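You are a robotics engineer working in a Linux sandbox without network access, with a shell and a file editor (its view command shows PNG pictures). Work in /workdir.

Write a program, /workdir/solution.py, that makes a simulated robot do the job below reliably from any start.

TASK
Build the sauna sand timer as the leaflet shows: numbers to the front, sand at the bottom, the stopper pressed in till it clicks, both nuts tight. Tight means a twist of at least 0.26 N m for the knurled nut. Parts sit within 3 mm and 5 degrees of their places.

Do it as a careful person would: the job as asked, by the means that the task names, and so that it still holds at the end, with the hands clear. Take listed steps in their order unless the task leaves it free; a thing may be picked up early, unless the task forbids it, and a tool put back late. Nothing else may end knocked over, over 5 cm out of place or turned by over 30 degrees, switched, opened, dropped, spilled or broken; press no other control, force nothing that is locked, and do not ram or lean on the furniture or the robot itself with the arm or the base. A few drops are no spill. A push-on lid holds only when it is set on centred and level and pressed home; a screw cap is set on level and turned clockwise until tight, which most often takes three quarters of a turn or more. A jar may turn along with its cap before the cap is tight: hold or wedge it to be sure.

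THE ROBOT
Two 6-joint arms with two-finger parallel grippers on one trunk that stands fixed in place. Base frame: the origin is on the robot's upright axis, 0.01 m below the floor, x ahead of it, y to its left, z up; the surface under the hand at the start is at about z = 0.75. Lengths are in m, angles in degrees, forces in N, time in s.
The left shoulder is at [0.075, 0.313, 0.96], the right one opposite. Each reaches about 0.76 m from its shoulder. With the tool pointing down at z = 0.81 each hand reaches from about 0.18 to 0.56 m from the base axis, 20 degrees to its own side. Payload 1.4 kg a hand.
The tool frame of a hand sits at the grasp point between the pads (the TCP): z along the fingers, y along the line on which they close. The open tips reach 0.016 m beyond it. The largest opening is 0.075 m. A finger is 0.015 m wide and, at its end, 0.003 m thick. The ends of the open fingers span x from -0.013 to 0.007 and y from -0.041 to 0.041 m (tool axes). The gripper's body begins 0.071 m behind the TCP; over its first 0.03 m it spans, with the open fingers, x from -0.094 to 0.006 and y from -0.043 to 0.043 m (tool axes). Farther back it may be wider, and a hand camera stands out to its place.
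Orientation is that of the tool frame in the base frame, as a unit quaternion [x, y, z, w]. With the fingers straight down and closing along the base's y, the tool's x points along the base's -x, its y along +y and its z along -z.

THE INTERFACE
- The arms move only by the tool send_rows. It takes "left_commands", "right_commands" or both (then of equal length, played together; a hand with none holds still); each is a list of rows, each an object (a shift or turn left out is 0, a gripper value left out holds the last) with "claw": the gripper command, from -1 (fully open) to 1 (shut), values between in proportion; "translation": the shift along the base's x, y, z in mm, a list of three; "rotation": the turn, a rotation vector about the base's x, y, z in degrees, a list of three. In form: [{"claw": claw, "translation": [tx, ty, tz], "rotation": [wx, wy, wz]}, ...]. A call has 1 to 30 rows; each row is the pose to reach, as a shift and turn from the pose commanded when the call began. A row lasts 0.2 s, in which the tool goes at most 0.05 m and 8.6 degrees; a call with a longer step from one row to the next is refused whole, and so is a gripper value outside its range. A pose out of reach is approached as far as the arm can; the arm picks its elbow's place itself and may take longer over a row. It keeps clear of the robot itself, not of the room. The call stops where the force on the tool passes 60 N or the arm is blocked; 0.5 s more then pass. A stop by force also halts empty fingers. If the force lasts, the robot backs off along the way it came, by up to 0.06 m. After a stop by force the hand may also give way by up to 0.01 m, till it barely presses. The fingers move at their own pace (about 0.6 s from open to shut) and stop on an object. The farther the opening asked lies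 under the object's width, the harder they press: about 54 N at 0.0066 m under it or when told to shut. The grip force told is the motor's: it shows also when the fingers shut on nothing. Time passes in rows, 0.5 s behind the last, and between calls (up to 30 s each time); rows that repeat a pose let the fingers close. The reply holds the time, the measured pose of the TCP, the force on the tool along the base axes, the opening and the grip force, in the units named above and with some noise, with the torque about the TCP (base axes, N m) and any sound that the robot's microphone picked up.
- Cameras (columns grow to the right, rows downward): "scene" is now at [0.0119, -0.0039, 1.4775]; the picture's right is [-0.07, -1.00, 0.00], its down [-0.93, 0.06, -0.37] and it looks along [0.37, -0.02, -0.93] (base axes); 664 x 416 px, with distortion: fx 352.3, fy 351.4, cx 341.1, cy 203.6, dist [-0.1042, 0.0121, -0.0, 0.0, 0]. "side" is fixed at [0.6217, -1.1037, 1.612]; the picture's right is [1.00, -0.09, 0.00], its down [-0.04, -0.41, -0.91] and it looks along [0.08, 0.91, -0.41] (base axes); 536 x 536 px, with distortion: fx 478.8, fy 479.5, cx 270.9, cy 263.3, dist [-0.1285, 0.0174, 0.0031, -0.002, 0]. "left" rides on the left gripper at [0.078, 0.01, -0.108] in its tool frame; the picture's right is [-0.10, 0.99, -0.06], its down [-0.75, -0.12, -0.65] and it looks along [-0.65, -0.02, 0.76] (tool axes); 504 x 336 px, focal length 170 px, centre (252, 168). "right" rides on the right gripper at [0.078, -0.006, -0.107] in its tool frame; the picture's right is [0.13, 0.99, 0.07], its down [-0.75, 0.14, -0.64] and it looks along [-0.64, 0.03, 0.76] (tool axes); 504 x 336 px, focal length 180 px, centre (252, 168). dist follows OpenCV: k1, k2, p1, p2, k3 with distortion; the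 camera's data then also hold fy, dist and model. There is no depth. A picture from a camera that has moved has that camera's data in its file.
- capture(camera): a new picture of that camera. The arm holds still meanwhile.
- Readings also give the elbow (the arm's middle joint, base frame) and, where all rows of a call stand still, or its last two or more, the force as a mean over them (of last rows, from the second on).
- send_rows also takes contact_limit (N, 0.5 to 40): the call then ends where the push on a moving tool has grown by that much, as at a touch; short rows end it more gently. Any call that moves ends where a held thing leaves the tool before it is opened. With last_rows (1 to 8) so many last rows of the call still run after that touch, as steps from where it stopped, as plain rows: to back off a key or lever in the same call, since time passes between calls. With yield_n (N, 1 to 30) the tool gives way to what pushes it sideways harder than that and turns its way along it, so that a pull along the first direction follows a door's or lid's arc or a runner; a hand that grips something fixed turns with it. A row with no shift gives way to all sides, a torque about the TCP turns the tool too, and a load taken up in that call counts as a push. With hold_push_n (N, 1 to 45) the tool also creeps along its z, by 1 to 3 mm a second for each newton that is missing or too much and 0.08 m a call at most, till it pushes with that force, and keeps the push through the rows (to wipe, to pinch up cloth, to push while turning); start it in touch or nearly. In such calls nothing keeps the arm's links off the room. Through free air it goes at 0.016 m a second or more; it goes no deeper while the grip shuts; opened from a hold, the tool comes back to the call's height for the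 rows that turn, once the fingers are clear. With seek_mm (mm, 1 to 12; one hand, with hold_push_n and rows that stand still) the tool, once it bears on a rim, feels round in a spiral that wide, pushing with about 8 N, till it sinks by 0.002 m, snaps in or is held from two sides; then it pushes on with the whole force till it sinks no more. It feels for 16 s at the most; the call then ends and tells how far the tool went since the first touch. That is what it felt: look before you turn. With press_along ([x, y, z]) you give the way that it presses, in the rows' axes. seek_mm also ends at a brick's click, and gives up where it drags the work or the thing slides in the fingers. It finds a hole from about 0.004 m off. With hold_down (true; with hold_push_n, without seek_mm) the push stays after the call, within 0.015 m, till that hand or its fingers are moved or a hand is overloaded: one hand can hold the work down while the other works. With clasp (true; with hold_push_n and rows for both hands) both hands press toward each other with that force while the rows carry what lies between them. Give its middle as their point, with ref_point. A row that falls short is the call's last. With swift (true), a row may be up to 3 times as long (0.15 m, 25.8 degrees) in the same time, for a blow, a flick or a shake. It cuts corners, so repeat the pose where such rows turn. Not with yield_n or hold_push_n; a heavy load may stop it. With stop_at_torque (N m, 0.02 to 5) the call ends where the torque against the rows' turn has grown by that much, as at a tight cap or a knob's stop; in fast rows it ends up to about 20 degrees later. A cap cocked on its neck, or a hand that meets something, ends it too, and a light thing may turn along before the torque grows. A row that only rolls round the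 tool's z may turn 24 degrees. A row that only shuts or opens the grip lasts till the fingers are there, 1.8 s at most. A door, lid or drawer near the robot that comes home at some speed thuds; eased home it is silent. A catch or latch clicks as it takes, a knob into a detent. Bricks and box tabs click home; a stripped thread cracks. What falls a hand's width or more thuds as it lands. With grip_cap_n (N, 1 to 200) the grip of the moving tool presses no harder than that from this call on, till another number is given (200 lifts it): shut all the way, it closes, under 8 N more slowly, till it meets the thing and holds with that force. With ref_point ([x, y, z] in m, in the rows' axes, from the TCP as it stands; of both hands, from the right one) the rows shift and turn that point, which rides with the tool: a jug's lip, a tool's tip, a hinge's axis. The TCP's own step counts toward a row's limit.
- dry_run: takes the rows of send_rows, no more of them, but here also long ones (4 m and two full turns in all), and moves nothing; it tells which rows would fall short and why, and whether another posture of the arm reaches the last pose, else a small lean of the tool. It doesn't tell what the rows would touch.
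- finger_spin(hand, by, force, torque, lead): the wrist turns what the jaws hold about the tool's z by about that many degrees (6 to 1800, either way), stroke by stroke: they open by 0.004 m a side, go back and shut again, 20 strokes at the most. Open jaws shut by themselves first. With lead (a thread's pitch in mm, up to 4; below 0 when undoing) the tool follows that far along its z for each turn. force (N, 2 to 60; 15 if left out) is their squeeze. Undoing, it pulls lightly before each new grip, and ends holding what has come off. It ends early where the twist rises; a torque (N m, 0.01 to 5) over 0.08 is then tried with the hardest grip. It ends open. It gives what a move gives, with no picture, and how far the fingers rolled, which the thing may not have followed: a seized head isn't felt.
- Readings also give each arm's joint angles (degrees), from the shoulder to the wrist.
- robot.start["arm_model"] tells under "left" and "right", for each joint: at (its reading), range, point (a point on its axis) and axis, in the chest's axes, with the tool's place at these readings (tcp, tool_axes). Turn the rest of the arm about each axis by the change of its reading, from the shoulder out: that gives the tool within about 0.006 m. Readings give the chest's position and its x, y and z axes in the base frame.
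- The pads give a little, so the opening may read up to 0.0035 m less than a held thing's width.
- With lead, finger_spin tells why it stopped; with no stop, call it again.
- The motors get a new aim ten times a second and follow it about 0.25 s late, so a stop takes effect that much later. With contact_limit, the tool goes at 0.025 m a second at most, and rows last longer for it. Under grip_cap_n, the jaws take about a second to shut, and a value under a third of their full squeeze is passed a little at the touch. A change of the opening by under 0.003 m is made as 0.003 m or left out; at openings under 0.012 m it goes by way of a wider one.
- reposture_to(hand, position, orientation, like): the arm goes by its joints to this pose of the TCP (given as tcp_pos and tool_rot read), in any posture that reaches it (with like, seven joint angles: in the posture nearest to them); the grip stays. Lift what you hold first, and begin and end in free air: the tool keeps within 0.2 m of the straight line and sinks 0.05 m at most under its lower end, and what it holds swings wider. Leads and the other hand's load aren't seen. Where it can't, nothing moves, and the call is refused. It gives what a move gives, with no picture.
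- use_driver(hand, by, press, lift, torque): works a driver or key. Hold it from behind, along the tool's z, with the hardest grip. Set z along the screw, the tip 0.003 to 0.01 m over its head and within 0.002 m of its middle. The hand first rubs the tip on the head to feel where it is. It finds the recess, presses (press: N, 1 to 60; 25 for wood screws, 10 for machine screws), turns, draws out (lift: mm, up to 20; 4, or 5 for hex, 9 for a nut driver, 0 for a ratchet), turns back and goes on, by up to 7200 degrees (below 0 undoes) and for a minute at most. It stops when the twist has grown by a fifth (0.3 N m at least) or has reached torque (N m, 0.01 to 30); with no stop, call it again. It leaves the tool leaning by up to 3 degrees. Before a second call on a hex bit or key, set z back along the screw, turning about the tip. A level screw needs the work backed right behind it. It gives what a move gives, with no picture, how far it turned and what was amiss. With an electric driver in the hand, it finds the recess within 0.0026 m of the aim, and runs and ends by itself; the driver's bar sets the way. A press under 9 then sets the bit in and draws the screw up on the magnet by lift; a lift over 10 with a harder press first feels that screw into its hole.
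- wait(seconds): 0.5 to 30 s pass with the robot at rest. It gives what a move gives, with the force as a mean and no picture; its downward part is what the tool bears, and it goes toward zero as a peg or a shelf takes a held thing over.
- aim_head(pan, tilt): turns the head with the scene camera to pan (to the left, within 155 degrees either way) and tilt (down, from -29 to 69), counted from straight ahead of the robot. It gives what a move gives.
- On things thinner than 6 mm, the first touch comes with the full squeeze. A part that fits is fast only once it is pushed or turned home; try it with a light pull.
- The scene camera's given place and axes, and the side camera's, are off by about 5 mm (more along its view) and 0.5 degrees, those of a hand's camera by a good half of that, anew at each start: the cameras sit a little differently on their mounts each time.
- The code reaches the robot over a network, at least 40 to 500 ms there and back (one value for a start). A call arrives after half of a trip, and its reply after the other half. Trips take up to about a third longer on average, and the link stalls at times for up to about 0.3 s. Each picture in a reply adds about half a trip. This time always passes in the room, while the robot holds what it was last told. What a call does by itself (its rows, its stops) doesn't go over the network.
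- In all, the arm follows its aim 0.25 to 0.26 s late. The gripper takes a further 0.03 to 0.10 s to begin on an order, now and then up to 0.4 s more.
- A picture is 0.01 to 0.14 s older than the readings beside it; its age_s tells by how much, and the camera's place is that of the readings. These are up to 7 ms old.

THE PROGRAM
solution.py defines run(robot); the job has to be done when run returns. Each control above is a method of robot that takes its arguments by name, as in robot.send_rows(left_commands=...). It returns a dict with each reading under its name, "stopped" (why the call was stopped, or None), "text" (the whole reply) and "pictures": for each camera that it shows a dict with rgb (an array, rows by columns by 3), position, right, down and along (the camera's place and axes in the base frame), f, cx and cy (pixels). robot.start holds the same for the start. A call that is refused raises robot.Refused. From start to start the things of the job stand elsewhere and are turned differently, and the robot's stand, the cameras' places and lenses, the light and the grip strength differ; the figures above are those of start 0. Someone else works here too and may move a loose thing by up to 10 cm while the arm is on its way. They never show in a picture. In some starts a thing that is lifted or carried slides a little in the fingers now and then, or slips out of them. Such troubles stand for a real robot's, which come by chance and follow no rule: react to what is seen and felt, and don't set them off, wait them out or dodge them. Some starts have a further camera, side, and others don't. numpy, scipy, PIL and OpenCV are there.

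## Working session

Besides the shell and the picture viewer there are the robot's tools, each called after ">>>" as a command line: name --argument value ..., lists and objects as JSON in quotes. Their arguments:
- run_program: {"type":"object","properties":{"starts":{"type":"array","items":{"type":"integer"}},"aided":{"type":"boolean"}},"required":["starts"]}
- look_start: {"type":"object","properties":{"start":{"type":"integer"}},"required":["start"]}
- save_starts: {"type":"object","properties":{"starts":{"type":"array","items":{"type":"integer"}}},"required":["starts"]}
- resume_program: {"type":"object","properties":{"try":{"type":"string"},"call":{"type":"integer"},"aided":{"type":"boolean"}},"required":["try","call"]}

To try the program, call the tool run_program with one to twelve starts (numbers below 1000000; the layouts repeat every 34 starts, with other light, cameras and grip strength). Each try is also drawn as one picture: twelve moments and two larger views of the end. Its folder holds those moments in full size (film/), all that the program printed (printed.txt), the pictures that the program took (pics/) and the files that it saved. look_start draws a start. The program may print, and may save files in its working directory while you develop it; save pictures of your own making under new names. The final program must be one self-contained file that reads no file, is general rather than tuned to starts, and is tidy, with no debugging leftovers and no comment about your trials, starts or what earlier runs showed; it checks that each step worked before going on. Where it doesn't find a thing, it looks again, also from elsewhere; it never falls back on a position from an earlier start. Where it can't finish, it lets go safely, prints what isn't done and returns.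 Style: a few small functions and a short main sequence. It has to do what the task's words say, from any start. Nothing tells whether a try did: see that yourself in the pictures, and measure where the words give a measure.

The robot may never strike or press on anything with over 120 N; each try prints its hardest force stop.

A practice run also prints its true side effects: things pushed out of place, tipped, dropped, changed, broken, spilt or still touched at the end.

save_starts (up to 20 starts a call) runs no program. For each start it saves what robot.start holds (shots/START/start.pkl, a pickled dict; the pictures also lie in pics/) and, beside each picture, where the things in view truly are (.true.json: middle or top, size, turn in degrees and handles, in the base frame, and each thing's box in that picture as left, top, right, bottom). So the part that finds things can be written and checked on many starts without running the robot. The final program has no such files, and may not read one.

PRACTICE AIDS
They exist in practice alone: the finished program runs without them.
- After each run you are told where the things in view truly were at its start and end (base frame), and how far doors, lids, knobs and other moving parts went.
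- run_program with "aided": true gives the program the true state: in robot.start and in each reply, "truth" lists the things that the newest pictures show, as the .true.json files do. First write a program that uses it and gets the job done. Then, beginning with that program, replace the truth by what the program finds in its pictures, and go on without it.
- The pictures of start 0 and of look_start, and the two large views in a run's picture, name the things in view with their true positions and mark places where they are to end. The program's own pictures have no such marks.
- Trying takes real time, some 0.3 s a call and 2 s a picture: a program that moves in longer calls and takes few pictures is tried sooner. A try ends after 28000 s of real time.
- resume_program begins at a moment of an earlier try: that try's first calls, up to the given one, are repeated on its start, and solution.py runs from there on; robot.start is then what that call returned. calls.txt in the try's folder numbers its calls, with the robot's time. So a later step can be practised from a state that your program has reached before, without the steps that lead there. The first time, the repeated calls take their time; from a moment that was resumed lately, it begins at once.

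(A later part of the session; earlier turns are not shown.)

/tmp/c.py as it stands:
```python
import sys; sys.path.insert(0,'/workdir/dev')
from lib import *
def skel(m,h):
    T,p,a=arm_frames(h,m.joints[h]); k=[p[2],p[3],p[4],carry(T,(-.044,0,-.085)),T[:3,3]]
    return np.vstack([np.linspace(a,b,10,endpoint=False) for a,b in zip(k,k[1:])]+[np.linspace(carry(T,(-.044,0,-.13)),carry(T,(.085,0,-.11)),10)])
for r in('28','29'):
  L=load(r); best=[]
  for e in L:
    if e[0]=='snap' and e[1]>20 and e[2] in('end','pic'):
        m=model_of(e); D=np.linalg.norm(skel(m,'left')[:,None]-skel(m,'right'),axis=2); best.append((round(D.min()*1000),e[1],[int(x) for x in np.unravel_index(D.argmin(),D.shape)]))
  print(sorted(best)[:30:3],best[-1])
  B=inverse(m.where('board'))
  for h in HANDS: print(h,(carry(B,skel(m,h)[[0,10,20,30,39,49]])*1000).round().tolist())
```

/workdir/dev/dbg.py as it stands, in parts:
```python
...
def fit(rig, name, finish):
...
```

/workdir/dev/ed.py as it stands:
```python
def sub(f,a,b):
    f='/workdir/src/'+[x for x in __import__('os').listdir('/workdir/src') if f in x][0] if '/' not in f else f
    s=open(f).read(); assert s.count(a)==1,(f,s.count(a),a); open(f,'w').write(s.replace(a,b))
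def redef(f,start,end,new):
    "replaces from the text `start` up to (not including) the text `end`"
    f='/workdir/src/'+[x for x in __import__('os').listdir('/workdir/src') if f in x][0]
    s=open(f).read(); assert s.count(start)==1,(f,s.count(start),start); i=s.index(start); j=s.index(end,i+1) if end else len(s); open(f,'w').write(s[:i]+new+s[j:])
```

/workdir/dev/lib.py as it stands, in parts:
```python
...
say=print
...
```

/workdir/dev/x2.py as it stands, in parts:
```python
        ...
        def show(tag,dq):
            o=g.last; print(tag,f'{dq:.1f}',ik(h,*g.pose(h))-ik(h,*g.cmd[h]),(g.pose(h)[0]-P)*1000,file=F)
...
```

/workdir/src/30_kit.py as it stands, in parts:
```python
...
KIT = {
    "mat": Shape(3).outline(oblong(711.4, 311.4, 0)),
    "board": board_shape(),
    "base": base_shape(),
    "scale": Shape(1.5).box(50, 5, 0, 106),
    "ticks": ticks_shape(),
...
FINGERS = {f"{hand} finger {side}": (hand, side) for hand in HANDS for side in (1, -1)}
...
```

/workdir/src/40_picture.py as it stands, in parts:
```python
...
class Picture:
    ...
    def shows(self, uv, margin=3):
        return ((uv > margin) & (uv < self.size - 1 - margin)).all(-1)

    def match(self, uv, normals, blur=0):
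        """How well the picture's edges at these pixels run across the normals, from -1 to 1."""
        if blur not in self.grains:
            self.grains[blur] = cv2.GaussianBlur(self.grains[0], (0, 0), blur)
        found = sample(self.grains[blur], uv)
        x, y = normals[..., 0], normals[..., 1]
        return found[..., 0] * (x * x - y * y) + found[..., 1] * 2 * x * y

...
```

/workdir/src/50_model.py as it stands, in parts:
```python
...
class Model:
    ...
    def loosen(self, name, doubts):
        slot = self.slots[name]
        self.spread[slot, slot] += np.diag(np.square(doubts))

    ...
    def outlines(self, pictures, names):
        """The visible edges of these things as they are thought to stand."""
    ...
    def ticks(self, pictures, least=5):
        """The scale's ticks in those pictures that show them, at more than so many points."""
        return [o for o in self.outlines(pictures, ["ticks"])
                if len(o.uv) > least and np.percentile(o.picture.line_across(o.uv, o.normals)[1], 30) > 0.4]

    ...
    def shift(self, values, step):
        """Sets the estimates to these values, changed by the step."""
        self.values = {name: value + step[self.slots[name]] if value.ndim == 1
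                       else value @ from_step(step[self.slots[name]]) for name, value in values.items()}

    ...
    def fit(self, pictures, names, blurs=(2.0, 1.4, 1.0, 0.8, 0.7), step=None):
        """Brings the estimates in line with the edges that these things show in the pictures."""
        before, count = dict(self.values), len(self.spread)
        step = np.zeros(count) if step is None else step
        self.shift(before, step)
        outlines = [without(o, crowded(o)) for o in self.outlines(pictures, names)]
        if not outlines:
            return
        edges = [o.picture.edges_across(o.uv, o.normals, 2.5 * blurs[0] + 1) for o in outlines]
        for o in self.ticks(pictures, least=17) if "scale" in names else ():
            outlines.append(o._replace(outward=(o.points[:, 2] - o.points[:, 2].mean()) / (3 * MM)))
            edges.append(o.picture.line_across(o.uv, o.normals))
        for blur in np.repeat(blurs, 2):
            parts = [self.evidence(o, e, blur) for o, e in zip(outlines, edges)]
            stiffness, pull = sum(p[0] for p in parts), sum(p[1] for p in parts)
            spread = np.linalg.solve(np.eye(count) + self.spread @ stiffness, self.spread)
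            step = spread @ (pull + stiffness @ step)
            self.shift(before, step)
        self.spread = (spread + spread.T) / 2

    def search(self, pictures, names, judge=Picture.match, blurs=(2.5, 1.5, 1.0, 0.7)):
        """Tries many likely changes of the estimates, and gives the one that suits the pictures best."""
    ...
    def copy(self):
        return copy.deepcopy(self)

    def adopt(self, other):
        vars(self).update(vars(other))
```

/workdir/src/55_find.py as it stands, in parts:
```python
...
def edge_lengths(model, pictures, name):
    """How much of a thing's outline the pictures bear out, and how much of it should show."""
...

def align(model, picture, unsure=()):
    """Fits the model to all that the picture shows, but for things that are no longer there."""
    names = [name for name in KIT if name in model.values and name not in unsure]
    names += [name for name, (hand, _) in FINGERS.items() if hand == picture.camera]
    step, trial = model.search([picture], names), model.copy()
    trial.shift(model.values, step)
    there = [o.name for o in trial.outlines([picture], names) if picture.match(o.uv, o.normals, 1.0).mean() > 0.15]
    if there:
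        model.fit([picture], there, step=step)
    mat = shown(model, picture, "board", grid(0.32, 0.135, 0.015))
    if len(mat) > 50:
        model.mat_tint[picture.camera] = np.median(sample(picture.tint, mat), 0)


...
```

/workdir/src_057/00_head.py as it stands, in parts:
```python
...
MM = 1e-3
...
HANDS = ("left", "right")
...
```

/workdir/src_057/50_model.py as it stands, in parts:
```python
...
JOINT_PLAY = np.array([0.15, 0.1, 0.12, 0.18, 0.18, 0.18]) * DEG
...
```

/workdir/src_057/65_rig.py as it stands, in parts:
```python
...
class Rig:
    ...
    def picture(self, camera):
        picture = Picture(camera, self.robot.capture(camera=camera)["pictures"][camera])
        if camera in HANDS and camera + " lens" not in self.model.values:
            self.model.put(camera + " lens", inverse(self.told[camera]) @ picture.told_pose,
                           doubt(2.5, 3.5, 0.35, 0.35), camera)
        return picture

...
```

```bash
cd /workdir; cat src/80_steps.py
```

```text
# ---------------------------------------------------------------- taking parts

SLIPS = [np.array([slide * MM, 0.5 * MM, slide * MM, 3 * DEG, 8 * DEG, 2 * DEG]) for slide in (4, 12)]
SKEW = doubt(0, 0, 0, 4)
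GRASP_DOUBT = np.array([1 * MM, 0.7 * MM, 1 * MM, 0.7 * DEG, 1.0 * DEG, 0.7 * DEG])
DIP = 3 * MM
GOLDEN_ANGLE = 137.5 * DEG
TOUCH, STEADYING, PULL = 2.0, 3.0, 3.7
NUDGED = doubt(0.5, 0, 0, 0.4)
SETTLING = doubt(1, 5, 2, 1)
MAT_REGIONS = np.array([(x, y, 0) for x in (-0.26, 0, 0.26) for y in (-0.11, 0.09)])


def follow_shift(model, pictures, name, doubts):
    """Follows a part that shows clearly better a little off where it is thought to be. Says if it did."""
    trial = refit(model, pictures, name, doubts)
    before, after = (edge_lengths(m, pictures, name)[0] for m in (model, trial))
    say('sight', name, sighting(model, pictures, name), sighting(trial, pictures, name), before, after)
    shifted = after > 1.15 * before + 1 and is_seen(trial, pictures, name)
    if shifted:
        say('SHIFTED', name, (trial.values[name] - model.values[name])[:3, 3] / MM, turn_between(model.values[name], trial.values[name]) / DEG)
        model.adopt(trial)
    return shifted


def confirm(rig, pictures, name, doubts):
    """Says if the part is about where it is thought to be."""
    follow_shift(rig.model, pictures, name, doubts)
    return is_seen(rig.model, pictures, name)


def on_mat(model, name):
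    """The point of the board under a part."""
    return model.where(name, "board")[:3, 3] * (1, 1, 0)


def bring_camera(rig, targets, along):
    """Brings a hand's camera to where it sees some points along a line. Gives that hand."""
    score, T, hand = max(((*view_pose(rig.model, hand, targets, along), hand) for hand in HANDS), key=score_of)
    if not score:
        raise Trouble("no camera gets close enough")
    rig.travel(hand, T)
    return hand


def come_close(rig, name, along):
    return bring_camera(rig, carry(rig.model.where(name), KIT[name].corners * rig.model.size), along)


def search_for(rig, name, overview):
    """Looks for a part from either side: where it was last, and then all over the mat."""
    model, last = rig.model, on_mat(rig.model, name)
    for near in (last, *sorted(MAT_REGIONS, key=lambda region: np.linalg.norm(region - last))):
        pictures, targets = [overview], carry(model.where("board"), near + grid(0.081, 0.081, 0.04))
        for side in (1, -1):
            with contextlib.suppress(Trouble):
                pictures += rig.look(bring_camera(rig, targets, np.array((0.6, side, -1.3))), unsure=[name])
                pictures[-1].over_board = inverse(model.where("board")) @ model.camera_frame(pictures[-1])[0]
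            rig.park(*HANDS)
        if locate(model, pictures, name, near, 0.18):
            return
    raise Trouble(f"the {name} is nowhere to be seen")


def take_stock(rig, wanted):
    """Looks over the mat with the hands out of the way, and searches for loose parts that have left their spots."""
    model = rig.model
    rig.park(*HANDS)
    pictures = rig.look("scene")
    for name in PARTS:
        if name == wanted and (rig.after_mishap or is_gone(model, pictures, name)):
            search_for(rig, name, *pictures)
        elif model.parents[name] == "board" and is_gone(model, pictures, name):
            say('missing', name, sighting(model, pictures, name))
            locate(model, pictures, name, on_mat(model, name), 0.12)
    rig.after_mishap = False


def read_scale(rig):
    """Looks at a face of the scale from close by, to tell its front from its back and its top from its foot."""
    model = rig.model
    pictures = rig.look(come_close(rig, "scale", model.where("scale")[:3, 1]))
    if not confirm(rig, pictures, "scale", doubt(5, 0.5, 2, 8)):
        model.hang("scale", "board")
        raise Trouble("the scale is no longer there")
    say('marks', [len(o.uv) for o in model.outlines(pictures, ["ticks"])], len(model.ticks(pictures)))
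    for axis in (1, 2, 1, 2):
        if model.ticks(pictures):
            return
        model.turn_round("scale", axis)
    if model.outlines(pictures, ["ticks"]):
        model.turn_round("scale", 2)


def look_in_hand(rig, name, cameras):
    """Sees how the held part lies in the fingers. Like pictures must not add up, so each look starts afresh."""
    model, hand = rig.model, rig.model.parents[name]
    pictures = rig.look(*cameras, unsure=[name])
    if model.opening[hand] < EMPTY:
        raise Trouble(f"the {name} has slipped out")
    step = np.zeros(len(model.spread))
    step[model.slots[name]] = to_step(inverse(rig.grasp) @ model.values[name])
    model.put(name, rig.grasp, SKEW * bool(name == "scale" and model.ticks(pictures[:1])), hand)
    model.unsettle(name, GRASP_DOUBT)
    model.fit(pictures, [name], step=step)
    say('held', (model.values[name] - rig.grasp)[:3, 3] / MM, turn_between(rig.grasp, model.values[name]) / DEG, 'at', (inverse(place_of(model, name)) @ model.where(name))[:3, 3] / MM)
    if any([follow_shift(model, pictures, name, doubts) for doubts in SLIPS]):
        rig.grasp = model.values[name]
    elif is_gone(model, pictures, name):
        rig.holds_firmly = False


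def clear_height(model, hand, T):
    """How far above T even shut fingers would be well clear of everything."""
    room, tips = Room(model, hand, ignore=HANDS), carry(T, FINGER_CLOUD)
    return next((h for h in np.arange(0.02, 0.12, 0.005) if room.tree.query(tips + h * UP)[0].min() > 0.018), 0.12)


def squared_up(held):
    """A wall that is pinched aslant swings square with the pads."""
    across = held[:3, 1] * np.sign(held[1, 1])
    return PINCH @ pose(axes=Rotation.align_vectors([(0, 1, 0)], [across])[0].as_matrix()) @ inverse(PINCH) @ held


def take(rig, name):
    """Picks a part up, with a look at it before the fingers close and another once it is lifted."""
    model, grip = rig.model, choose_grip(rig.model, name)
    hand = grip.hand

    def goal(height):
        return lifted(model.where(name) @ grip.pose, height)

    def open_for(height):
        rig.open(hand, Room(model, hand).best_opening(goal(height), grip.width)[1])

    rig.park(OTHER[hand])
    open_for(0.008)
    rig.travel(hand, goal(clear_height(model, hand, goal(0))))
    for height in (0.008, 0):
        if not confirm(rig, rig.look(hand), name, doubt(5, 0.5, 0.5, 3)):
            raise Trouble(f"the {name} is no longer there")
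        open_for(height)
        rig.settle(hand, PINCH, goal(height) @ PINCH, 1.3 * MM + height / 2)
    rig.shut(hand, PARTS[name].squeeze)
    say('width', grip.width / MM, model.opening[hand] / MM, rig.reply[hand + '_finger_force'])
    if model.opening[hand] < EMPTY or abs(model.opening[hand] + 1 * MM - grip.width) > 4 * MM:
        raise Trouble(f"the fingers missed the {name}")
    rig.taken_from = model.where(name)
    model.hang(name, hand)
    if name == "crossbar" and not grip.firm:
        model.values[name] = squared_up(model.values[name])
    rig.grasp, rig.holds_firmly = model.values[name], grip.firm
    rig.rise(hand, 0.04)
    look_in_hand(rig, name, [hand])


# ---------------------------------------------------------------- putting parts down

def watch(rig, name, poses):
    """Brings the free hand's camera beside the held part's poses, if it can. Gives the cameras to look with."""
    model, hand = rig.model, rig.model.parents[name]
    works = [at @ inverse(model.values[name]) for at in poses]
    targets = carry(poses[-1], np.vstack([circle(12, z, sides=6) for z in (-8, 2, 8)]) * MM)
    along = np.cross(UP, (poses[-1] - works[-1] @ model.values[hand + " lens"])[:3, 3])
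    score, T = view_pose(model, OTHER[hand], targets, along, works)
    say('view', score)
    if score:
        with contextlib.suppress(Trouble):
            rig.travel(OTHER[hand], T)
            return [hand, OTHER[hand]]
    rig.park(OTHER[hand])
    return [hand]


def lower(rig, name, goal):
    """Lowers the held part toward a pose, in growing steps, till it meets something. Gives the height left."""
    model, hand, held_back, stride = rig.model, rig.model.parents[name], 0, 3 * MM
    miss = (model.where(name) - goal)[:3, 3]
    while miss[2] > 1.2 * MM and held_back < (2 if rig.force(hand)[2] > TOUCH else 9) * MM:
        drop = min(stride, max(2 * MM, miss[2]))
        rig.nudge(hand, -np.append(0.5 * miss[:2] * (drop > 10 * MM), drop))
        last, miss = miss, (model.where(name) - goal)[:3, 3]
        short = miss[2] - last[2] + drop
        held_back, stride = (0, min(3 * stride, 0.027)) if short < 0.4 * drop else (held_back + short, 3 * MM)
        say('   lower', miss / MM, (model.where(hand) - rig.command(hand))[2, 3] / MM, rig.force(hand))
    return miss[2]


def setback(rig, message):
    """The trouble of a part that won't go in. The same grip gets a second try, but no third."""
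    rig.holds_firmly = not rig.after_mishap
    return Trouble(message)


def slides_home(rig, name, spin):
    """Lowers the held part, and eases it aside where it catches deep inside. Says if it got to its place."""
    model, hand, slack = rig.model, rig.model.parents[name], PARTS[name].slack * MM
    goal, depth = place_of(model, name, slack) @ spin, rim_height(model, name) - slack
    for angle in np.arange(8) * GOLDEN_ANGLE:
        left = lower(rig, name, goal)
        if left < 2 * MM or left > depth - 7 * MM:
            return left < 2 * MM
        say('STUCK', left / MM, rig.force(hand))
        aside = pose(4 * MM * turn(2, angle)[:3, 0])
        rig.slide(hand, aside @ lifted(goal, left + SAG) @ inverse(model.values[name]), 4 * MM)
    rig.slide(hand, lifted(goal, depth + 2 * SAG) @ inverse(model.values[name]), 5 * MM)
    raise setback(rig, f"the {name} jams")


def start_thread(rig, name):
    """Turns the held nut a little on its rod. Says if it then holds against a light pull."""
    model, hand = rig.model, rig.model.parents[name]
    start, foot = model.where(hand), model.where(name)[:3, 3]
    turns = (swung(start, foot, FIRST_TURN * share) for share in eased(14))
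    rig.guide(hand, [start, *itertools.takewhile(lambda T: ease(model, hand, T) > 0, turns)], STEADYING)
    rest = model.where(hand)
    say('turned', (inverse(place_of(model, name)) @ model.where(name))[:3, 3] / MM, rig.force(hand))
    for pull in np.arange(3, 8):
        rig.guide(hand, [rest] * 2, -pull)
        say('pull', pull, (model.where(hand) - rest)[:3, 3] / MM, rig.force(hand))
        if rig.force(hand)[2] < -PULL:
            break
        if (model.where(hand) - rest)[2, 3] > 0.004:
            return False
    rig.guide(hand, [rest] * 2, 0)
    return True


def goes_in(rig, name, spin, offset):
    """Brings the held part down once, a little off its place. Says if it went all the way in."""
    model, hand, rim = rig.model, rig.model.parents[name], rim_height(rig.model, name)
    dip = 1.5 * MM if kind(name) == "nut" else DIP
    aim = pose(offset) @ place_of(model, name, rim - dip) @ spin
    rig.hop(hand, aim @ inverse(model.values[name]))
    say('tap', offset / MM, (model.where(name) - aim)[:3, 3] / MM + offset / MM, turn_between(aim, model.where(name)) / DEG, rig.force(hand))
    if kind(name) == "nut":
        return start_thread(rig, name)
    rests_on_rim = (model.where(name) - aim)[2, 3] > 0.65 * DIP and rig.force(hand)[2] > TOUCH
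    return not rests_on_rim and slides_home(rig, name, spin)


def feel_in(rig, name, spin, cameras):
    """Looks at the held part just above its place, and tries spots ever farther round it till it goes in."""
    model, hand, rim = rig.model, rig.model.parents[name], rim_height(rig.model, name)
    angles = itertools.count(0, GOLDEN_ANGLE)

    def look_at(height):
        rig.settle(hand, model.values[name], place_of(model, name, rim + height) @ spin, height / 2)
        look_in_hand(rig, name, cameras)
        if not rig.holds_firmly:
            raise Trouble(f"the {name} has turned in the fingers")

    look_at(0.01)
    for spread, height in np.array([(0.55, 4.5), (0.55, 8), (0.7, 6), (0.85, 10), (1.0, 5)]) * MM:
        look_at(height)
        for count in range(6):
            if goes_in(rig, name, spin, spread * np.sqrt(count) * turn(2, next(angles))[:3, 0]):
                return
        model.loosen("base", NUDGED)
    raise setback(rig, f"the {name} doesn't go in")


def let_go(rig, name):
    model, hand = rig.model, rig.model.parents[name]
    model.hang(name, "board")
    room, width = Room(model, hand), model.opening[hand]
    rig.open(hand, room.best_opening(model.where(hand), width)[1])
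    rig.rise(hand, clear_height(model, hand, model.where(hand)) + SAG)


def set_down(rig, name):
    """Leaves the held part on the mat."""
    model, hand, at = rig.model, rig.model.parents[name], choose_stopover(rig.model, name, rig.taken_from)
    spot = inverse(model.where("board")) @ at
    say('spot', spot[:3, 3] / MM, np.arctan2(spot[1, 0], spot[0, 0]) / DEG, spot[:3, 2])
    rig.park(OTHER[hand])
    rig.travel(hand, lifted(at, 0.03) @ inverse(model.values[name]))
    room, T, opening = Room(model, hand), at @ inverse(model.values[name]), model.opening[hand] + SWEEP
    short = MM * sum(room.gap(lifted(T, height), opening) < 0 for height in np.arange(0, CANT_DROP, MM))
    for height in (0.01, 0):
        look_in_hand(rig, name, [hand, "scene"])
        rig.settle(hand, model.values[name], lifted(model.where("board") @ spot, short + height), 2 * MM + height / 4)
    let_go(rig, name)
    model.put(name, spot, np.zeros(6), "board")
    model.unsettle(name, resting_doubt(name))
    if not confirm(rig, rig.look(hand), name, doubt(4, 0.2, 0.2, 4)):
        raise Trouble(f"the {name} did not stay standing")
    say('rests', model.values[name][:3, 3] / MM, model.values[name][:2, 2] / DEG)


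def insert(rig, name, spin):
    """Puts the held part in its place, lets go, and sees that it stays there."""
    model, hand, rim = rig.model, rig.model.parents[name], rim_height(rig.model, name)
    rig.park(OTHER[hand])
    rig.travel(hand, way_in(model, name)[1] @ spin @ inverse(model.values[name]))
    cameras = watch(rig, name, [way_in(model, name)[0] @ spin, place_of(model, name, rim) @ spin])
    feel_in(rig, name, spin, cameras)
    let_go(rig, name)
    bearer = model.parts[name].bearer
    place = inverse(model.where(bearer)) @ place_of(model, name, rim if kind(name) == "nut" else 0) @ spin
    model.put(name, place, doubt(0.5, 1.5, 0.7, 0.3), bearer)
    model.loosen("base", NUDGED)
    seen = (confirm(rig, rig.look(*cameras), name, SETTLING)
            or confirm(rig, rig.look(come_close(rig, name, model.where("base")[:3, 1])), name, SETTLING))
    say('placed', seen, model.values[name][:3, 3] / MM / model.size, model.values[name][:2, 2] / DEG, 'base', model.values['base'][:3, 3] / MM)
    if not seen or np.linalg.norm((model.values[name] - place)[:3, 3]) > 0.007:
        model.hang(name, "board")
        raise Trouble(f"the {name} is not in its place")


def put_up_prop(rig):
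    """Puts a spindle on its peg, if the scale will need something firm to lean on."""
    model = rig.model
    if is_pegged(model) or direct_grip(model, "scale").score >= GOOD_ENOUGH:
        return
    model.parts[PROP] = ON_PEG
    if direct_grip(model, PROP).score > 0.1:
        fit(rig, PROP, None)
        model.hang(PROP, "board")
    model.parts[PROP] = PARTS[PROP]


def mount(rig, name):
    """Puts a part in its place, by way of the mat if one grip won't do."""
    model = rig.model
    for _ in range(5):
        if model.parents[name] == model.parts[name].bearer:
            return
        if model.parents[name] == "board":
            take_stock(rig, name)
            if name == "scale":
                read_scale(rig)
                put_up_prop(rig)
            take(rig, name)
        score, spin = best_spin(model, name, way_in(model, name))
        say('spin', score)
        if score > 0.05 and rig.holds_firmly:
            insert(rig, name, spin)
        else:
            set_down(rig, name)
    raise Trouble(f"no grip brings the {name} to its place")
```

```bash
cd /workdir; cat src/85_finish.py src/87_scale.py src/90_run.py; cd dev; cat build.py c.py g.py f.py dbg.py ed.py t_replay.py lib.py
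```

```text
# ---------------------------------------------------------------- pressing and screwing

NUT_TURNS = 7
TIGHT = 0.26
# By how much a nut's twist has to pass that. Each time that the pads slip on it, less will do.
MARGINS = (0.12, 0.06, 0.03, 0.0)


def make_finger(rig, hand):
    """Shuts a hand where there is nothing for it to catch hold of."""
    rig.park(*HANDS)
    rig.shut(hand, 20)


def check_seat(rig, hand, name):
    """Sees how deep a part sits in its place."""
    pictures = rig.look(hand)
    follow_shift(rig.model, pictures, name, doubt(0.5, 2, 0.5, 0))
    if is_gone(rig.model, pictures, name):
        rig.model.hang(name, "board")
        raise Trouble(f"the {name} has left its place")


def press(rig, name):
    """Presses straight down on a part, harder and harder, till it clicks."""
    model = rig.model

    def top():
        return carry(model.where(name), 2 * KIT[name].middle * model.size)

    hand, T = steepest_pose(model, top())
    make_finger(rig, hand)
    rig.travel(hand, lifted(T, 0.02))
    check_seat(rig, hand, name)
    rig.settle(hand, FINGERTIP, pose(top() + 0.003 * UP, T[:3, :3]), 1.5 * MM)
    joints, leaning = joint_angles(hand, rig.aim[hand])[0], rig.leaning(hand, model.joints[hand], FINGERTIP)
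    for force in range(4, 57, 4):
        rig.drive(hand, [joints + leaning * f for f in (force - 3, force - 2, force - 1, force, force)])
        drift = (model.where(hand) @ FINGERTIP)[:3, 3] - top()
        say(' press', force, rig.force(hand), drift / MM)
        if rig.heard_click or np.linalg.norm(drift[:2]) > 0.008:
            break
    rig.drive(hand, [joints + leaning * f for f in range(force + 2, -1, -3)])
    rig.slide(hand, lifted(T, 0.025), 0.005)
    model.loosen(name, doubt(0.3, 1.5, 0.5, 0))
    model.loosen("base", NUDGED)
    if not rig.heard_click:
        raise Trouble(f"the {name} did not click")


def run_down(rig, hand, name, stroke, limit):
    """Turns the gripped nut through one stroke. Gives the twist at its end, or None if the nut got stiff."""
    model = rig.model
    foot = pose(model.where(name)[:3, 3])
    offset = pose((inverse(foot @ stroke[0]) @ model.where(hand))[:3, 3] * (1, 0, 1))
    poses = [foot @ T @ offset for T in (stroke[0], between(stroke[0], stroke[1], 0.35), *stroke[1:])]
    for half in (poses[:len(poses) // 2 + 1], poses[len(poses) // 2:]):
        try:
            rig.guide(hand, half, STEADYING, stop_at_torque=limit)
        except Trouble:
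            return None
        say(' turned', rig.twist(hand, name), rig.force(hand), (model.where(hand) - half[-1])[:3, 3] / MM)
        if rig.twist(hand, name) > limit:
            return None
    return rig.twist(hand, name)


def wind_up(rig, hand, name, friction):
    """Turns the gripped nut on in small steps till it is well tight. Gives the twist that it bore."""
    model, twists, borne = rig.model, [0.0], 0.0
    start, foot = model.where(hand), model.where(name)[:3, 3]
    for count in range(1, 10):
        rig.guide(hand, [swung(start, foot, count * 5 * DEG)], STEADYING)
        twists.append(rig.twist(hand, name) - friction)
        say(' wind', twists[-1], rig.force(hand), (inverse(model.where(hand)) @ model.where(name))[:3, 3] / MM)
        borne = max(borne, np.mean(twists[-2:]))
        rolled_off = abs(model.where(name, hand)[0, 3] - carry(inverse(start), foot)[0]) > 0.005
        if borne > TIGHT + MARGINS[0] or rolled_off or count >= 4 and borne < 0.07:
            break
    return borne


def tighten(rig, name):
    """Runs a nut down its rod stroke by stroke, and turns it tight."""
    model, (hand, stroke) = rig.model, longest_stroke(rig.model, name)
    frictions, stiff, windings, per_turn = [0.05], False, [], 360 / STROKE_STEP / (len(stroke) - 1)
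    say('stroke', hand, len(stroke) * 8, np.arcsin(-stroke[0][2, 2]) / DEG)

    def foot(height=0.0):
        return pose(model.where(name)[:3, 3] + height * UP)

    rig.park(OTHER[hand])
    rig.open(hand, NUT_OPENING)
    rig.travel(hand, foot(0.025) @ stroke[0])
    for count in range(int(2 * NUT_TURNS * per_turn)):
        if count % 3 == 0 or stiff:
            check_seat(rig, hand, name)
            say(' nut', model.values[name][:3, 3] / MM / model.size)
        rig.settle(hand, PINCH, foot() @ stroke[0] @ PINCH, np.array([1.3, 1.3, 2]) * MM)
        rig.shut(hand, 200 if stiff else 40)
        if stiff:
            margin = np.take(MARGINS, sum(borne > TIGHT / 2 for borne in windings), mode="clip")
            windings.append(wind_up(rig, hand, name, np.median(frictions)))
            tight, stiff = windings[-1] > TIGHT + margin, windings[-1] > TIGHT / 2
            say('wound', count, tight, windings[-1], np.median(frictions), model.values[name][2, 3] / MM / model.size)
        else:
            twist = run_down(rig, hand, name, stroke, 0.18 + 0.03 * min(len(windings), 4))
            tight, stiff = False, twist is None or count > (NUT_TURNS + 1.5) * per_turn
            frictions += [] if stiff else [twist]
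        rig.open(hand, NUT_OPENING)
        if tight:
            return rig.rise(hand, 0.035)
        reached = np.argmin([np.linalg.norm(turn_between(T, model.where(hand))) for T in stroke])
        rig.follow(hand, [foot(0.007) @ T for T in stroke[reached::-1]])
        model.loosen(name, doubt(0, 0.7, 0, 0))
        model.loosen("base", NUDGED)
    raise Trouble(f"{name} did not get tight")


# ---------------------------------------------------------------- keeping the scale upright

def lean_of_scale(rig, hand):
    """Looks how far the scale's middle lies behind its place. Its slot is wide enough for it to lean either way."""
    model, pictures, trials = rig.model, rig.look(hand, unsure=["scale"]), []
    place = inverse(model.where("base")) @ place_of(model, "scale")
    for lean in np.linspace(-6, 6, 7) * DEG:
        trial = model.copy()
        trial.put("scale", place @ turn(0, lean), doubt(0.4, 0.3, 1.5, 0.5) * (1, 1, 1, 1, 0.1, 1), "base")
        trial.fit(pictures, ["scale"])
        trials.append((edge_lengths(trial, pictures, "scale")[0], trial))
    say('leans', *[f'{t.values["scale"][1, 2] / DEG:.1f}:{s:.0f}' for s, t in trials])
    model.adopt(max(trials, key=score_of)[1])
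    say('lean', carry(inverse(place) @ model.values["scale"], KIT["scale"].middle)[1] / MM, sighting(model, pictures, "scale"))
    if not is_seen(model, pictures, "scale"):
        raise Trouble("the scale can't be seen in its slot")
    return carry(inverse(place) @ model.values["scale"], KIT["scale"].middle)[1]


def prod_scale(rig, way):
    """Pushes the scale from behind (1) or from the front (-1), bit by bit, till it stands."""
    model, (hand, touch) = rig.model, prodding_pose(rig.model, way)

    def goal(distance):
        return place_of(model, "scale") @ pose((0, way * distance, 0)) @ touch

    make_finger(rig, hand)
    rig.travel(hand, goal(STAND_OFF))
    rig.look(hand, unsure=["scale"])
    for distance in np.array([15, 9, 6, *np.arange(4, -4.1, -1)]) * MM:
        rig.nudge(hand, 0.8 * (goal(distance) - model.where(hand))[:3, 3])
        say(' prod', distance / MM, (inverse(place_of(model, "scale")) @ model.where(hand) - touch)[:3, 3] / MM, rig.force(hand))
        if distance < 5 * MM and way * lean_of_scale(rig, hand) < 0.9 * MM:
            break
    rig.slide(hand, pose((goal(STAND_OFF) - goal(0))[:3, 3]) @ rig.command(hand), 0.004)


def rock_back(rig):
    """Tips the built timer back a little, since no finger gets in front of the scale any more."""
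    model, base = rig.model, rig.model.where("base")
    hand, T = steepest_pose(model, carry(base, np.array((0, -45, 118)) * MM * model.size))
    room, along = Room(model, hand, ignore=HANDS), base[:3, :3] @ unit(np.array([0, 1, 0.38]))
    touch = min((pose(base[:3, 1] * reach * MM) @ T for reach in range(25)), key=lambda at: abs(room.gap(at, 0)))
    make_finger(rig, hand)
    rig.travel(hand, lifted(T, 0.012))
    rig.look(hand)
    rig.settle(hand, FINGERTIP, T @ FINGERTIP, 2 * MM)
    start = rig.command(hand)
    for _ in range(10):
        left = 0.009 - (model.where(hand) - touch)[:3, 3] @ along
        say(' rock', left / MM, rig.force(hand))
        if left < 0.7 * MM:
            break
        rig.slide(hand, pose(along * np.clip(0.6 * left, 1.5 * MM, 0.01)) @ rig.command(hand), 2 * MM)
    rig.slide(hand, start, 2 * MM)
    model.loosen("base", NUDGED)


def straighten(rig, name):
    """Looks at the scale from the side, and stands it up if it leans."""
    model = rig.model
    for upright in np.linspace(1.7, 2.4, 8) * MM:
        lean = lean_of_scale(rig, come_close(rig, name, model.where("base")[:3, 0]))
        if abs(lean) < upright:
            return
        if lean < 0 and model.parents["crossbar"] == "base":
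            rock_back(rig)
        else:
            prod_scale(rig, np.sign(lean))
    raise Trouble(f"the {name} keeps leaning")


def check_scale(rig, name):
    """Sees that the numbers face the front. A lean doesn't hold up the work, since it is seen to again at the end."""
    read_scale(rig)
    if np.diag(rig.model.values[name]).min() < 0:
        rig.model.hang(name, "board")
        raise Trouble(f"the {name} is the wrong way round")
    with contextlib.suppress(Trouble):
        straighten(rig, name)


# ---------------------------------------------------------------- the job

# The parts in the leaflet's order, and what is done to each once it is in its place.
STEPS = [("scale", check_scale), ("glass", None), ("spindle 1", None), ("spindle 2", None),
         ("crossbar", None), ("stopper", press), ("washer 1", None), ("washer 2", None),
         ("nut 1", tighten), ("nut 2", tighten), ("scale", straighten)]
TRIES = 8


def back_off(rig):
    """Brings both hands up out of the work, opens those that hold no part, and notes a part that was lost."""
    model = rig.model
    for hand in set(HANDS) - rig.parked:
        load = rig.load(hand)
        model.mishaps[hand].append(model.where(hand))
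        with contextlib.suppress(Trouble):
            if not load and model.opening[hand] > EMPTY:
                rig.open(hand, model.opening[hand] + min(PLAYS))
            rig.rise(hand, 0.04)
        if load and model.opening[hand] < EMPTY:
            model.put(load[0], pose(on_mat(model, load[0])), resting_doubt(load[0]), "board")


def fit(rig, name, finish):
    """Mounts a part and finishes it off, and tries again after a mishap."""
    rig.after_mishap = False
    for _ in range(TRIES):
        try:
            mount(rig, name)
            return finish and finish(rig, name)
        except Trouble as trouble:
            print(f"{name.capitalize()}: {trouble}.")
            back_off(rig)
            rig.after_mishap = True
    raise Trouble(f"too much went wrong with the {name}")


def leave(rig):
    """Puts back what is still held, and takes the hands away."""
    back_off(rig)
    for hand in HANDS:
        with contextlib.suppress(Trouble):
            if rig.load(hand):
                set_down(rig, rig.load(hand)[0])
        with contextlib.suppress(Trouble):
            rig.park(hand)


def run(robot):
    rig, todo = Rig(robot), list(STEPS)
    try:
        survey(rig)
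        while todo:
            fit(rig, *todo[0])
            todo.pop(0)
        rig.park(*HANDS)
        print("The sand timer is built.")
    except Trouble as trouble:
        print(f"Stopped: {trouble}. Not done:", ", ".join(dict(todo)))
        leave(rig)
# build.py [final] | [extra.py] [resume RUN CALL [RUN CALL ...]]
import sys,glob,pickle,zlib,base64,re
a=sys.argv[1:]; s=''.join(open(f).read() for f in sorted(glob.glob('/workdir/src/*.py')))
if 'final' in a:
    s=re.sub(r'^ *say\(.*\n','',s,flags=re.M).rstrip()+'\n'
else:
    for f in a:
        if f.endswith('.py'): s+='\n'+open(f).read()
    st={}
    if 'resume' in a:
      r=a[a.index('resume')+1:]
      for run,c in zip(r[::2],r[1::2]):
        L=pickle.load(open(f'/workdir/runs/{run}/log.pkl','rb'))
        e=[x for x in L if x[0]=='snap' and x[1]==int(c) and x[2] not in('send','pic')] or [x for x in L if x[0]=='snap' and x[1]==int(c)]
        clock=[x[4]['clock'] for x in L if x[0]=='call' and x[1]<=int(c) and 'clock' in x[4]][-1]
        st[clock]=base64.b64encode(zlib.compress(pickle.dumps((e[-1][1],e[-1][3],e[-1][4])))).decode(); print('state',e[-1][2],clock); del L
    s+=f'\n_STATE={st!r}\n_TRACE="survey mount take insert press tighten search_for read_scale confirm set_down locate back_off straighten rock_back prod_scale come_close".split()\n'+open('/workdir/dev/dbg.py').read()
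open('/workdir/solution.py','w').write(s); compile(s,'s','exec')
MINUTES = 75; TROUBLES = 6
MINUTES = 25; TROUBLES = 3; SKIP = [2, 3, 4, 5, 6, 7, 8, 9, 10, 11]
MINUTES = 45; TROUBLES = 5; SKIP = [7, 8, 9, 10, 11]

# ---- practice harness
import pickle, time, traceback, base64, zlib, os
np.set_printoptions(precision=2, suppress=True, linewidth=200)
_LOG = []; _TXT = open('log.txt', 'w')
def say(*a): a[0] is None or print(f'[{_Spy.calls}]', *[round(float(x), 2) if isinstance(x, (float, np.floating)) else '(' + ' '.join(f'{v:.1f}' for v in x.ravel()) + ')' if isinstance(x, np.ndarray) else x for x in a], file=_TXT, flush=True)
_T0 = time.time(); _TROUBLES = [0]; _SC = [0]
class _Spy:
    calls = 0
    def __init__(s, robot): s.r = robot; s.extra = 'clock' not in robot.start; s.start = robot.wait(seconds=0.5) if s.extra else robot.start; s.Refused = robot.Refused
    def __getattr__(s, n):
        def f(**kw):
            if time.time() - _T0 > 60 * globals().get('MINUTES', 45) or _TROUBLES[0] > globals().get('TROUBLES', 2): raise RuntimeError('cap')
            o = getattr(s.r, n)(**kw); _Spy.calls += 1
            if n == 'capture' and o.get('truth'):
                for t in o['truth']:
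                    if t['name'] == 'minute scale' and _RIG[0].model.parents.get('scale') == 'base' and _SC[-1] != (t['centre'], t['tilt']): _SC.append((t['centre'], t['tilt'])); say('TRUE scale', *_SC[-1])
            _LOG.append(('call', _Spy.calls, n, kw, dict(o)))
            if n != 'capture':
                extra = [l for l in o['text'].split('\n') if not l.startswith(('clock', 'left_', 'right_', 'chest', 'head pan', 'left joints', 'right joints', 'truth'))]
                if extra: say('TEXT', extra)
            return o
        return f
_RIG = [None]
def snap(tag):
    rig = _RIG[0]; d = {k: v for k, v in vars(rig).items() if k not in ('robot', 'model', 'reply')}
    _LOG.append(('snap', _Spy.calls, tag, copy.deepcopy({k: v for k, v in vars(rig.model).items() if k != 'parts'}), copy.deepcopy(d)))
_send = Rig.send
def _s(self, *a, **k):
    snap('send'); return _send(self, *a, **k)
Rig.send = _s
_pic = Rig.picture
def _p(self, *a, **k):
    snap('pic'); return _pic(self, *a, **k)
Rig.picture = _p
_init = Rig.__init__
def _i(self, robot):
    _init(self, robot); _RIG[0] = self
    if _STATE:
        _Spy.calls, m, d = pickle.loads(zlib.decompress(base64.b64decode(_STATE[min(_STATE, key=lambda c: abs(c - robot.start['clock']))]))); vars(self.model).update(m); vars(self).update(d); self.take_in(robot.start); _Spy.calls += robot.extra
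Rig.__init__ = _i
def _trace(name):
    g = globals()[name]
    def f(*a, **k):
        args = [x for x in a if isinstance(x, str)]; t = time.process_time(); snap(name + ' ' + ' '.join(args)); say('>', name, *args, *([f'{(time.time() - _T0) / 60:.1f} min'] if name in ('mount', 'tighten', 'straighten') else [])); _TROUBLES[0] += name == 'back_off'
        try: r = g(*a, **k)
        except Trouble as e: say('!', name, *args, e); raise
        if isinstance(r, (bool, np.bool_)): say('<', name, *args, r)
        return r
    globals()[name] = f; f.__name__ = name
for _n in _TRACE:
    if _n in globals(): _trace(_n)
STEPS = [(n, s and globals()[s.__name__]) for n, s in STEPS]
_survey, _fit, _STEP, _insert = survey, fit, [0], insert
def survey(rig):
    if 'board' not in rig.model.values: _survey(rig)
def fit(rig, name, finish):
    if rig.model.parts[name] == ON_PEG: return _fit(rig, name, finish)
    _STEP[0] += 1
    if _STEP[0] <= getattr(rig, 'stage', 0) or _STEP[0] in globals().get('SKIP', ()): return
    if 'DROP' in globals():
        try: _fit(rig, name, None)
        except Trouble:
            for h in HANDS:
                if rig.load(h): let_go(rig, rig.load(h)[0])
    else: _fit(rig, name, finish)
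    rig.stage = _STEP[0]
    if _STEP[0] == 11 and globals().get('FORWARD'):
        say('FORWARD test'); hand, touch = prodding_pose(rig.model, 1); make_finger(rig, hand)
        goal = lambda d: place_of(rig.model, 'scale') @ pose((0, d, 0)) @ touch
        rig.travel(hand, goal(STAND_OFF))
        for d in (12, 4, 0, -2, -4, -6, -7):
            if lean_of_scale(rig, hand) < -2.5 * MM: break
            rig.nudge(hand, 0.8 * (goal(d * MM) - rig.model.where(hand))[:3, 3])
        rig.slide(hand, pose((goal(STAND_OFF) - goal(0))[:3, 3]) @ rig.command(hand), 0.004)
        _fit(rig, name, finish)
def insert(rig, name, spin):
    if name in globals().get('DROP', ()):
        DROP.remove(name); hand = rig.model.parents[name]; d = np.random.default_rng(_Spy.calls).normal(size=2) * 0.006
        rig.rise(hand, 0.06); rig.open(hand, rig.model.opening[hand] + 0.008)
        rig.rise(hand, 0.07); rig.shut(hand, 20); raise Trouble('DROPPED')
    _insert(rig, name, spin)
_run = run
def run(robot):
    global _T0; _T0 = time.time()
    _LOG.append(('call', 0, 'start', {}, dict(robot.start)))
    try: _run(_Spy(robot))
    except Exception: say(traceback.format_exc()); print(traceback.format_exc()[-200:])
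    finally:
        snap('end'); say('cpu', round(time.process_time())); pickle.dump(_LOG, open('log.pkl', 'wb'))
def sub(f,a,b):
    f='/workdir/src/'+[x for x in __import__('os').listdir('/workdir/src') if f in x][0] if '/' not in f else f
    s=open(f).read(); assert s.count(a)==1,(f,s.count(a),a); open(f,'w').write(s.replace(a,b))
def redef(f,start,end,new):
    "replaces from the text `start` up to (not including) the text `end`"
    f='/workdir/src/'+[x for x in __import__('os').listdir('/workdir/src') if f in x][0]
    s=open(f).read(); assert s.count(start)==1,(f,s.count(start),start); i=s.index(start); j=s.index(end,i+1) if end else len(s); open(f,'w').write(s[:i]+new+s[j:])
# t_replay.py "RUNS" [code] : replays readings and pictures; error of the predicted grasp point against the picture alone
from lib import *
import lib
for f in sys.argv[2:]: exec(open(f).read() if f.endswith('.py') else f,vars(lib))
np.set_printoptions(precision=2,suppress=True,linewidth=200)
names=['board','base']; ALL=[]
def q(m,p): fo,e=np.sum([edge_lengths(m,[p],n) for n in names],0); return fo/e if e>100 else np.nan
for r in sys.argv[1].split():
    L=load(r); s=next(x for x in L if x[0]=='snap' and 'nut 2' in x[3]['values']); m=revive(s[3]); rows=[]; lastq={}; n=0
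    for h in HANDS: m.put(h+' stray',np.zeros(3),lib.STRAY)
    for e in L[[id(x) for x in L].index(id(s)):]:
        if e[0]=='snap': rec=e[3]; tag=e[2] if e[2] not in('send','pic') else locals().get('tag',''); continue
        if 'nut' in tag and 'locate' not in tag or n>130: break
        if e[2]!='capture':
            told={h:tpose(e[4],h) for h in HANDS}
            for h in HANDS: m.read(h,told[h],e[4][h+'_gripper_width'])
            continue
        h=e[3]['camera']; p=Picture(h,e[4]['pictures'][h]); m.backlash=copy.deepcopy(rec['backlash']); n+=1
        for k in PARTS: m.put(k,rec['values'][k],np.zeros(6),rec['parents'][k])
        if h in HANDS and h+' lens' not in m.values:
            m.put(h+' lens',inverse(told[h])@p.told_pose,doubt(2.5,3.5,.35,.35),h); f=[k for k in FINGERS if k.startswith(h)]; m.fit([p],f,step=m.search([p],f)); find_mat(m,p)
        if 'insert' in tag: m.loosen('base',NUDGED/2)
        b=m.copy(); lib.align(m,p,PARTS)
        if h in HANDS:
            t=m.copy(); t.spread*=0; t.loosen(h+' play',JOINT_PLAY*5); t.fit([p],names)
            if h in lastq and q(t,p)>0: rows.append((np.linalg.norm(m.joints[h]-lastq[h])/DEG,np.linalg.norm((t.where(h,'board')-b.where(h,'board'))[:3,3])/MM,q(b,p),q(m,p)))
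            lastq[h]=m.joints[h]
    a=np.array(rows); ALL.append(a); near=a[:,0]<12
    print(r,f'k {m.size:.3f} near',near.sum(),np.percentile(a[near,1],[50,90,100]),'%.3f'%a[near,2].mean(),'far',np.percentile(a[~near,1],[50,90,100]),'%.3f'%np.nanmean(a[~near,2]),'after',np.nanpercentile(a[:,3],[0,5,50]),flush=True)
import sys; sys.path.insert(0,'/workdir/dev')
from u import *
import time
say=print
for _f in sorted(glob.glob('/workdir/src/*.py')): exec(compile(open(_f).read(),_f,'exec'))
def tpose(o,h): return pose(o[h+'_tcp_pos'],Rotation.from_quat(o[h+'_tool_rot']).as_matrix())
def draw(m,p,names,s=3,box=None):
    im=cv2.resize((255*(p.rgb[...,::-1]/255)**.7).astype(np.uint8),None,fx=s,fy=s,interpolation=cv2.INTER_CUBIC)
    for o in m.outlines([p],names):
        for u in o.uv: cv2.circle(im,tuple((((u+.5)*s-.5)*16).astype(int)),8 if s<4 else 20,(255,0,255),-1,cv2.LINE_AA,4)
    if box is not None:
        c=p.project(carry(inverse(m.camera_frame(p)[0]),box[0]))*s; im=cv2.getRectSubPix(im,box[1],tuple(np.round(c)+.5))
    return im if p.camera=='scene' else im[::-1,::-1].copy()

def rundir(r): return sorted(glob.glob(f'/workdir/runs/{r}'))[-1] if '_' in r else sorted(glob.glob(f'/workdir/runs/*_start{r}'))[-1]
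def load(r): return pickle.load(open(rundir(r)+'/log.pkl','rb'))
def model_of(e):
    return revive(e[3])
def revive(v):
    m=Model(); vars(m).update(copy.deepcopy(v))
    for h in HANDS:
        if h+' stray' not in m.values: m.put(h+' stray',np.zeros(3),np.zeros(3))
    return m
def views(L):
    "call number, picture, and the model as it was when the arm next moved"
    for i,e in enumerate(L):
        if e[0]=='call' and e[2]=='capture':
            s=next((x for x in L[i:] if x[0]=='snap' and x[2] in('send','end')),None)
            yield e[1],(lambda e=e:Picture(e[3]['camera'],e[4]['pictures'][e[3]['camera']])),s,e[4].get('truth')
def true_err(m,TT):
    out={}
    for n in KIT:
        c=[T for t,T in TT.items() if kind(t)==kind(n)]
        if n in m.values and c and n not in('board','base'):
            E=m.where(n,'base'); out[n]=min(((E[:3,3]-(inverse(TT['base'])@T)[:3,3])*1000 for T in c),key=np.linalg.norm)
    return out
def rig_at(L,c,tag=None):
    e=[x for x in L if x[0]=='snap' and x[1]==c and (tag is None or x[2].startswith(tag))][-1]
    rig=Rig.__new__(Rig); rig.model=model_of(e); vars(rig).update(copy.deepcopy(e[4])); rig.drive=lambda h,p,**k: print('drive',h,len(p)); return rig
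def why(rig,hand,T):
    model,room,load=rig.model,Room(rig.model,hand),rig.load(hand)
    gap=lambda at,l=load: room.gap(lifted(at,-SAG),model.opening[hand],l)
    print('ends',[(e[:3,3],gap(e),gap(e,None)) for e in (model.where(hand),T)])
    for height in room.floor+np.arange(0.05,0.4,0.04):
        path=route(model,hand,T,height); print(round(height-room.floor,2),[int(1000*gap(model.hand_at(hand,j))) for j in path])
def heading(T): return np.arctan2(T[1,0],T[0,0])
```

```bash
cd /workdir; cp -r src src_059; cd dev; export OMP_NUM_THREADS=1 OPENBLAS_NUM_THREADS=1
cat > /tmp/e.py <<'EOF'
from ed import *
redef('find','def align','    mat = shown','''def fitted(model, picture, names):
    """A copy of the model fitted to those things that are still there, and how well the board and base then show."""
    step, rough, trial = model.search([picture], names), model.copy(), model.copy()
    rough.shift(model.values, step)
    there = [o.name for o in rough.outlines([picture], names) if picture.match(o.uv, o.normals, 1.0).mean() > 0.15]
    if there:
        trial.fit([picture], there, step=step)
    found, expected = np.sum([edge_lengths(trial, [picture], name) for name in ("board", "base")], 0)
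    return (found + 30) / (expected + 40), trial


def align(model, picture, unsure=()):
    """Fits the model to all that the picture shows. If that goes badly, the hand may have strayed unusually far."""
    names = [name for name in KIT if name in model.values and name not in unsure]
    names += [name for name, (hand, _) in FINGERS.items() if hand == picture.camera]
    trials, loose = [fitted(model, picture, names)], model.copy()
    while picture.camera in HANDS and len(trials) < 3 and trials[-1][0] < 0.6:
        loose.loosen(picture.camera + " stray", 3 * len(trials) * STRAY)
        loose.loosen(picture.camera + " play", JOINT_PLAY)
        score, trial = fitted(loose, picture, names)
        trials.append((score - 0.06, trial))
        say('STRAYED', trials[0][0], score, trial.values[picture.camera + " stray"] / MM)
    model.adopt(max(trials, key=score_of)[1])
''')
sub('model','''        for o in self.ticks(pictures, least=17) if "scale" in names else ():
''','''        for o in self.ticks(pictures, least=17) if "scale" in names else ():
            # The ticks' spacing is left loose, as an outline's swelling is.
''')
EOF
PYTHONPATH=. python /tmp/e.py
sed -i "s/if 'nut' in tag and 'locate' not in tag or n>130: break/if 'mount nut' in tag or n>130: break/" t_replay.py
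(time python t_replay.py "051_start37 059_start114" > /tmp/r1.txt 2>&1) 2>/dev/null & (python t_replay.py "059_start37 051_start39" > /tmp/r2.txt 2>&1); wait; cat /tmp/r1.txt /tmp/r2.txt
```

```text
STRAYED 0.4721112063716284 0.7790552328742172 [15.54 -0.67 -6.2 ]
051_start37 k 0.953 near 45 [0.83 4.09 8.65] 0.662 far [ 3.26  5.85 16.66] 0.528 after [0.68 0.72 0.79]
059_start114 k 0.980 near 47 [0.42 1.23 3.26] 0.731 far [1.57 2.52 2.93] 0.645 after [0.72 0.75 0.79]
STRAYED 0.4624553082395006 0.7908909376368756 [13.92 -1.16 -4.75]
059_start37 k 0.948 near 16 [0.67 1.97 2.67] 0.742 far [ 4.78  8.2  14.12] 0.453 after [0.74 0.74 0.79]
051_start39 k 0.978 near 47 [0.48 1.76 2.51] 0.703 far [1.84 3.52 5.37] 0.642 after [0.68 0.71 0.78]
```

```bash
cd /workdir/dev; python build.py c.py
```

```text
(no output)
```

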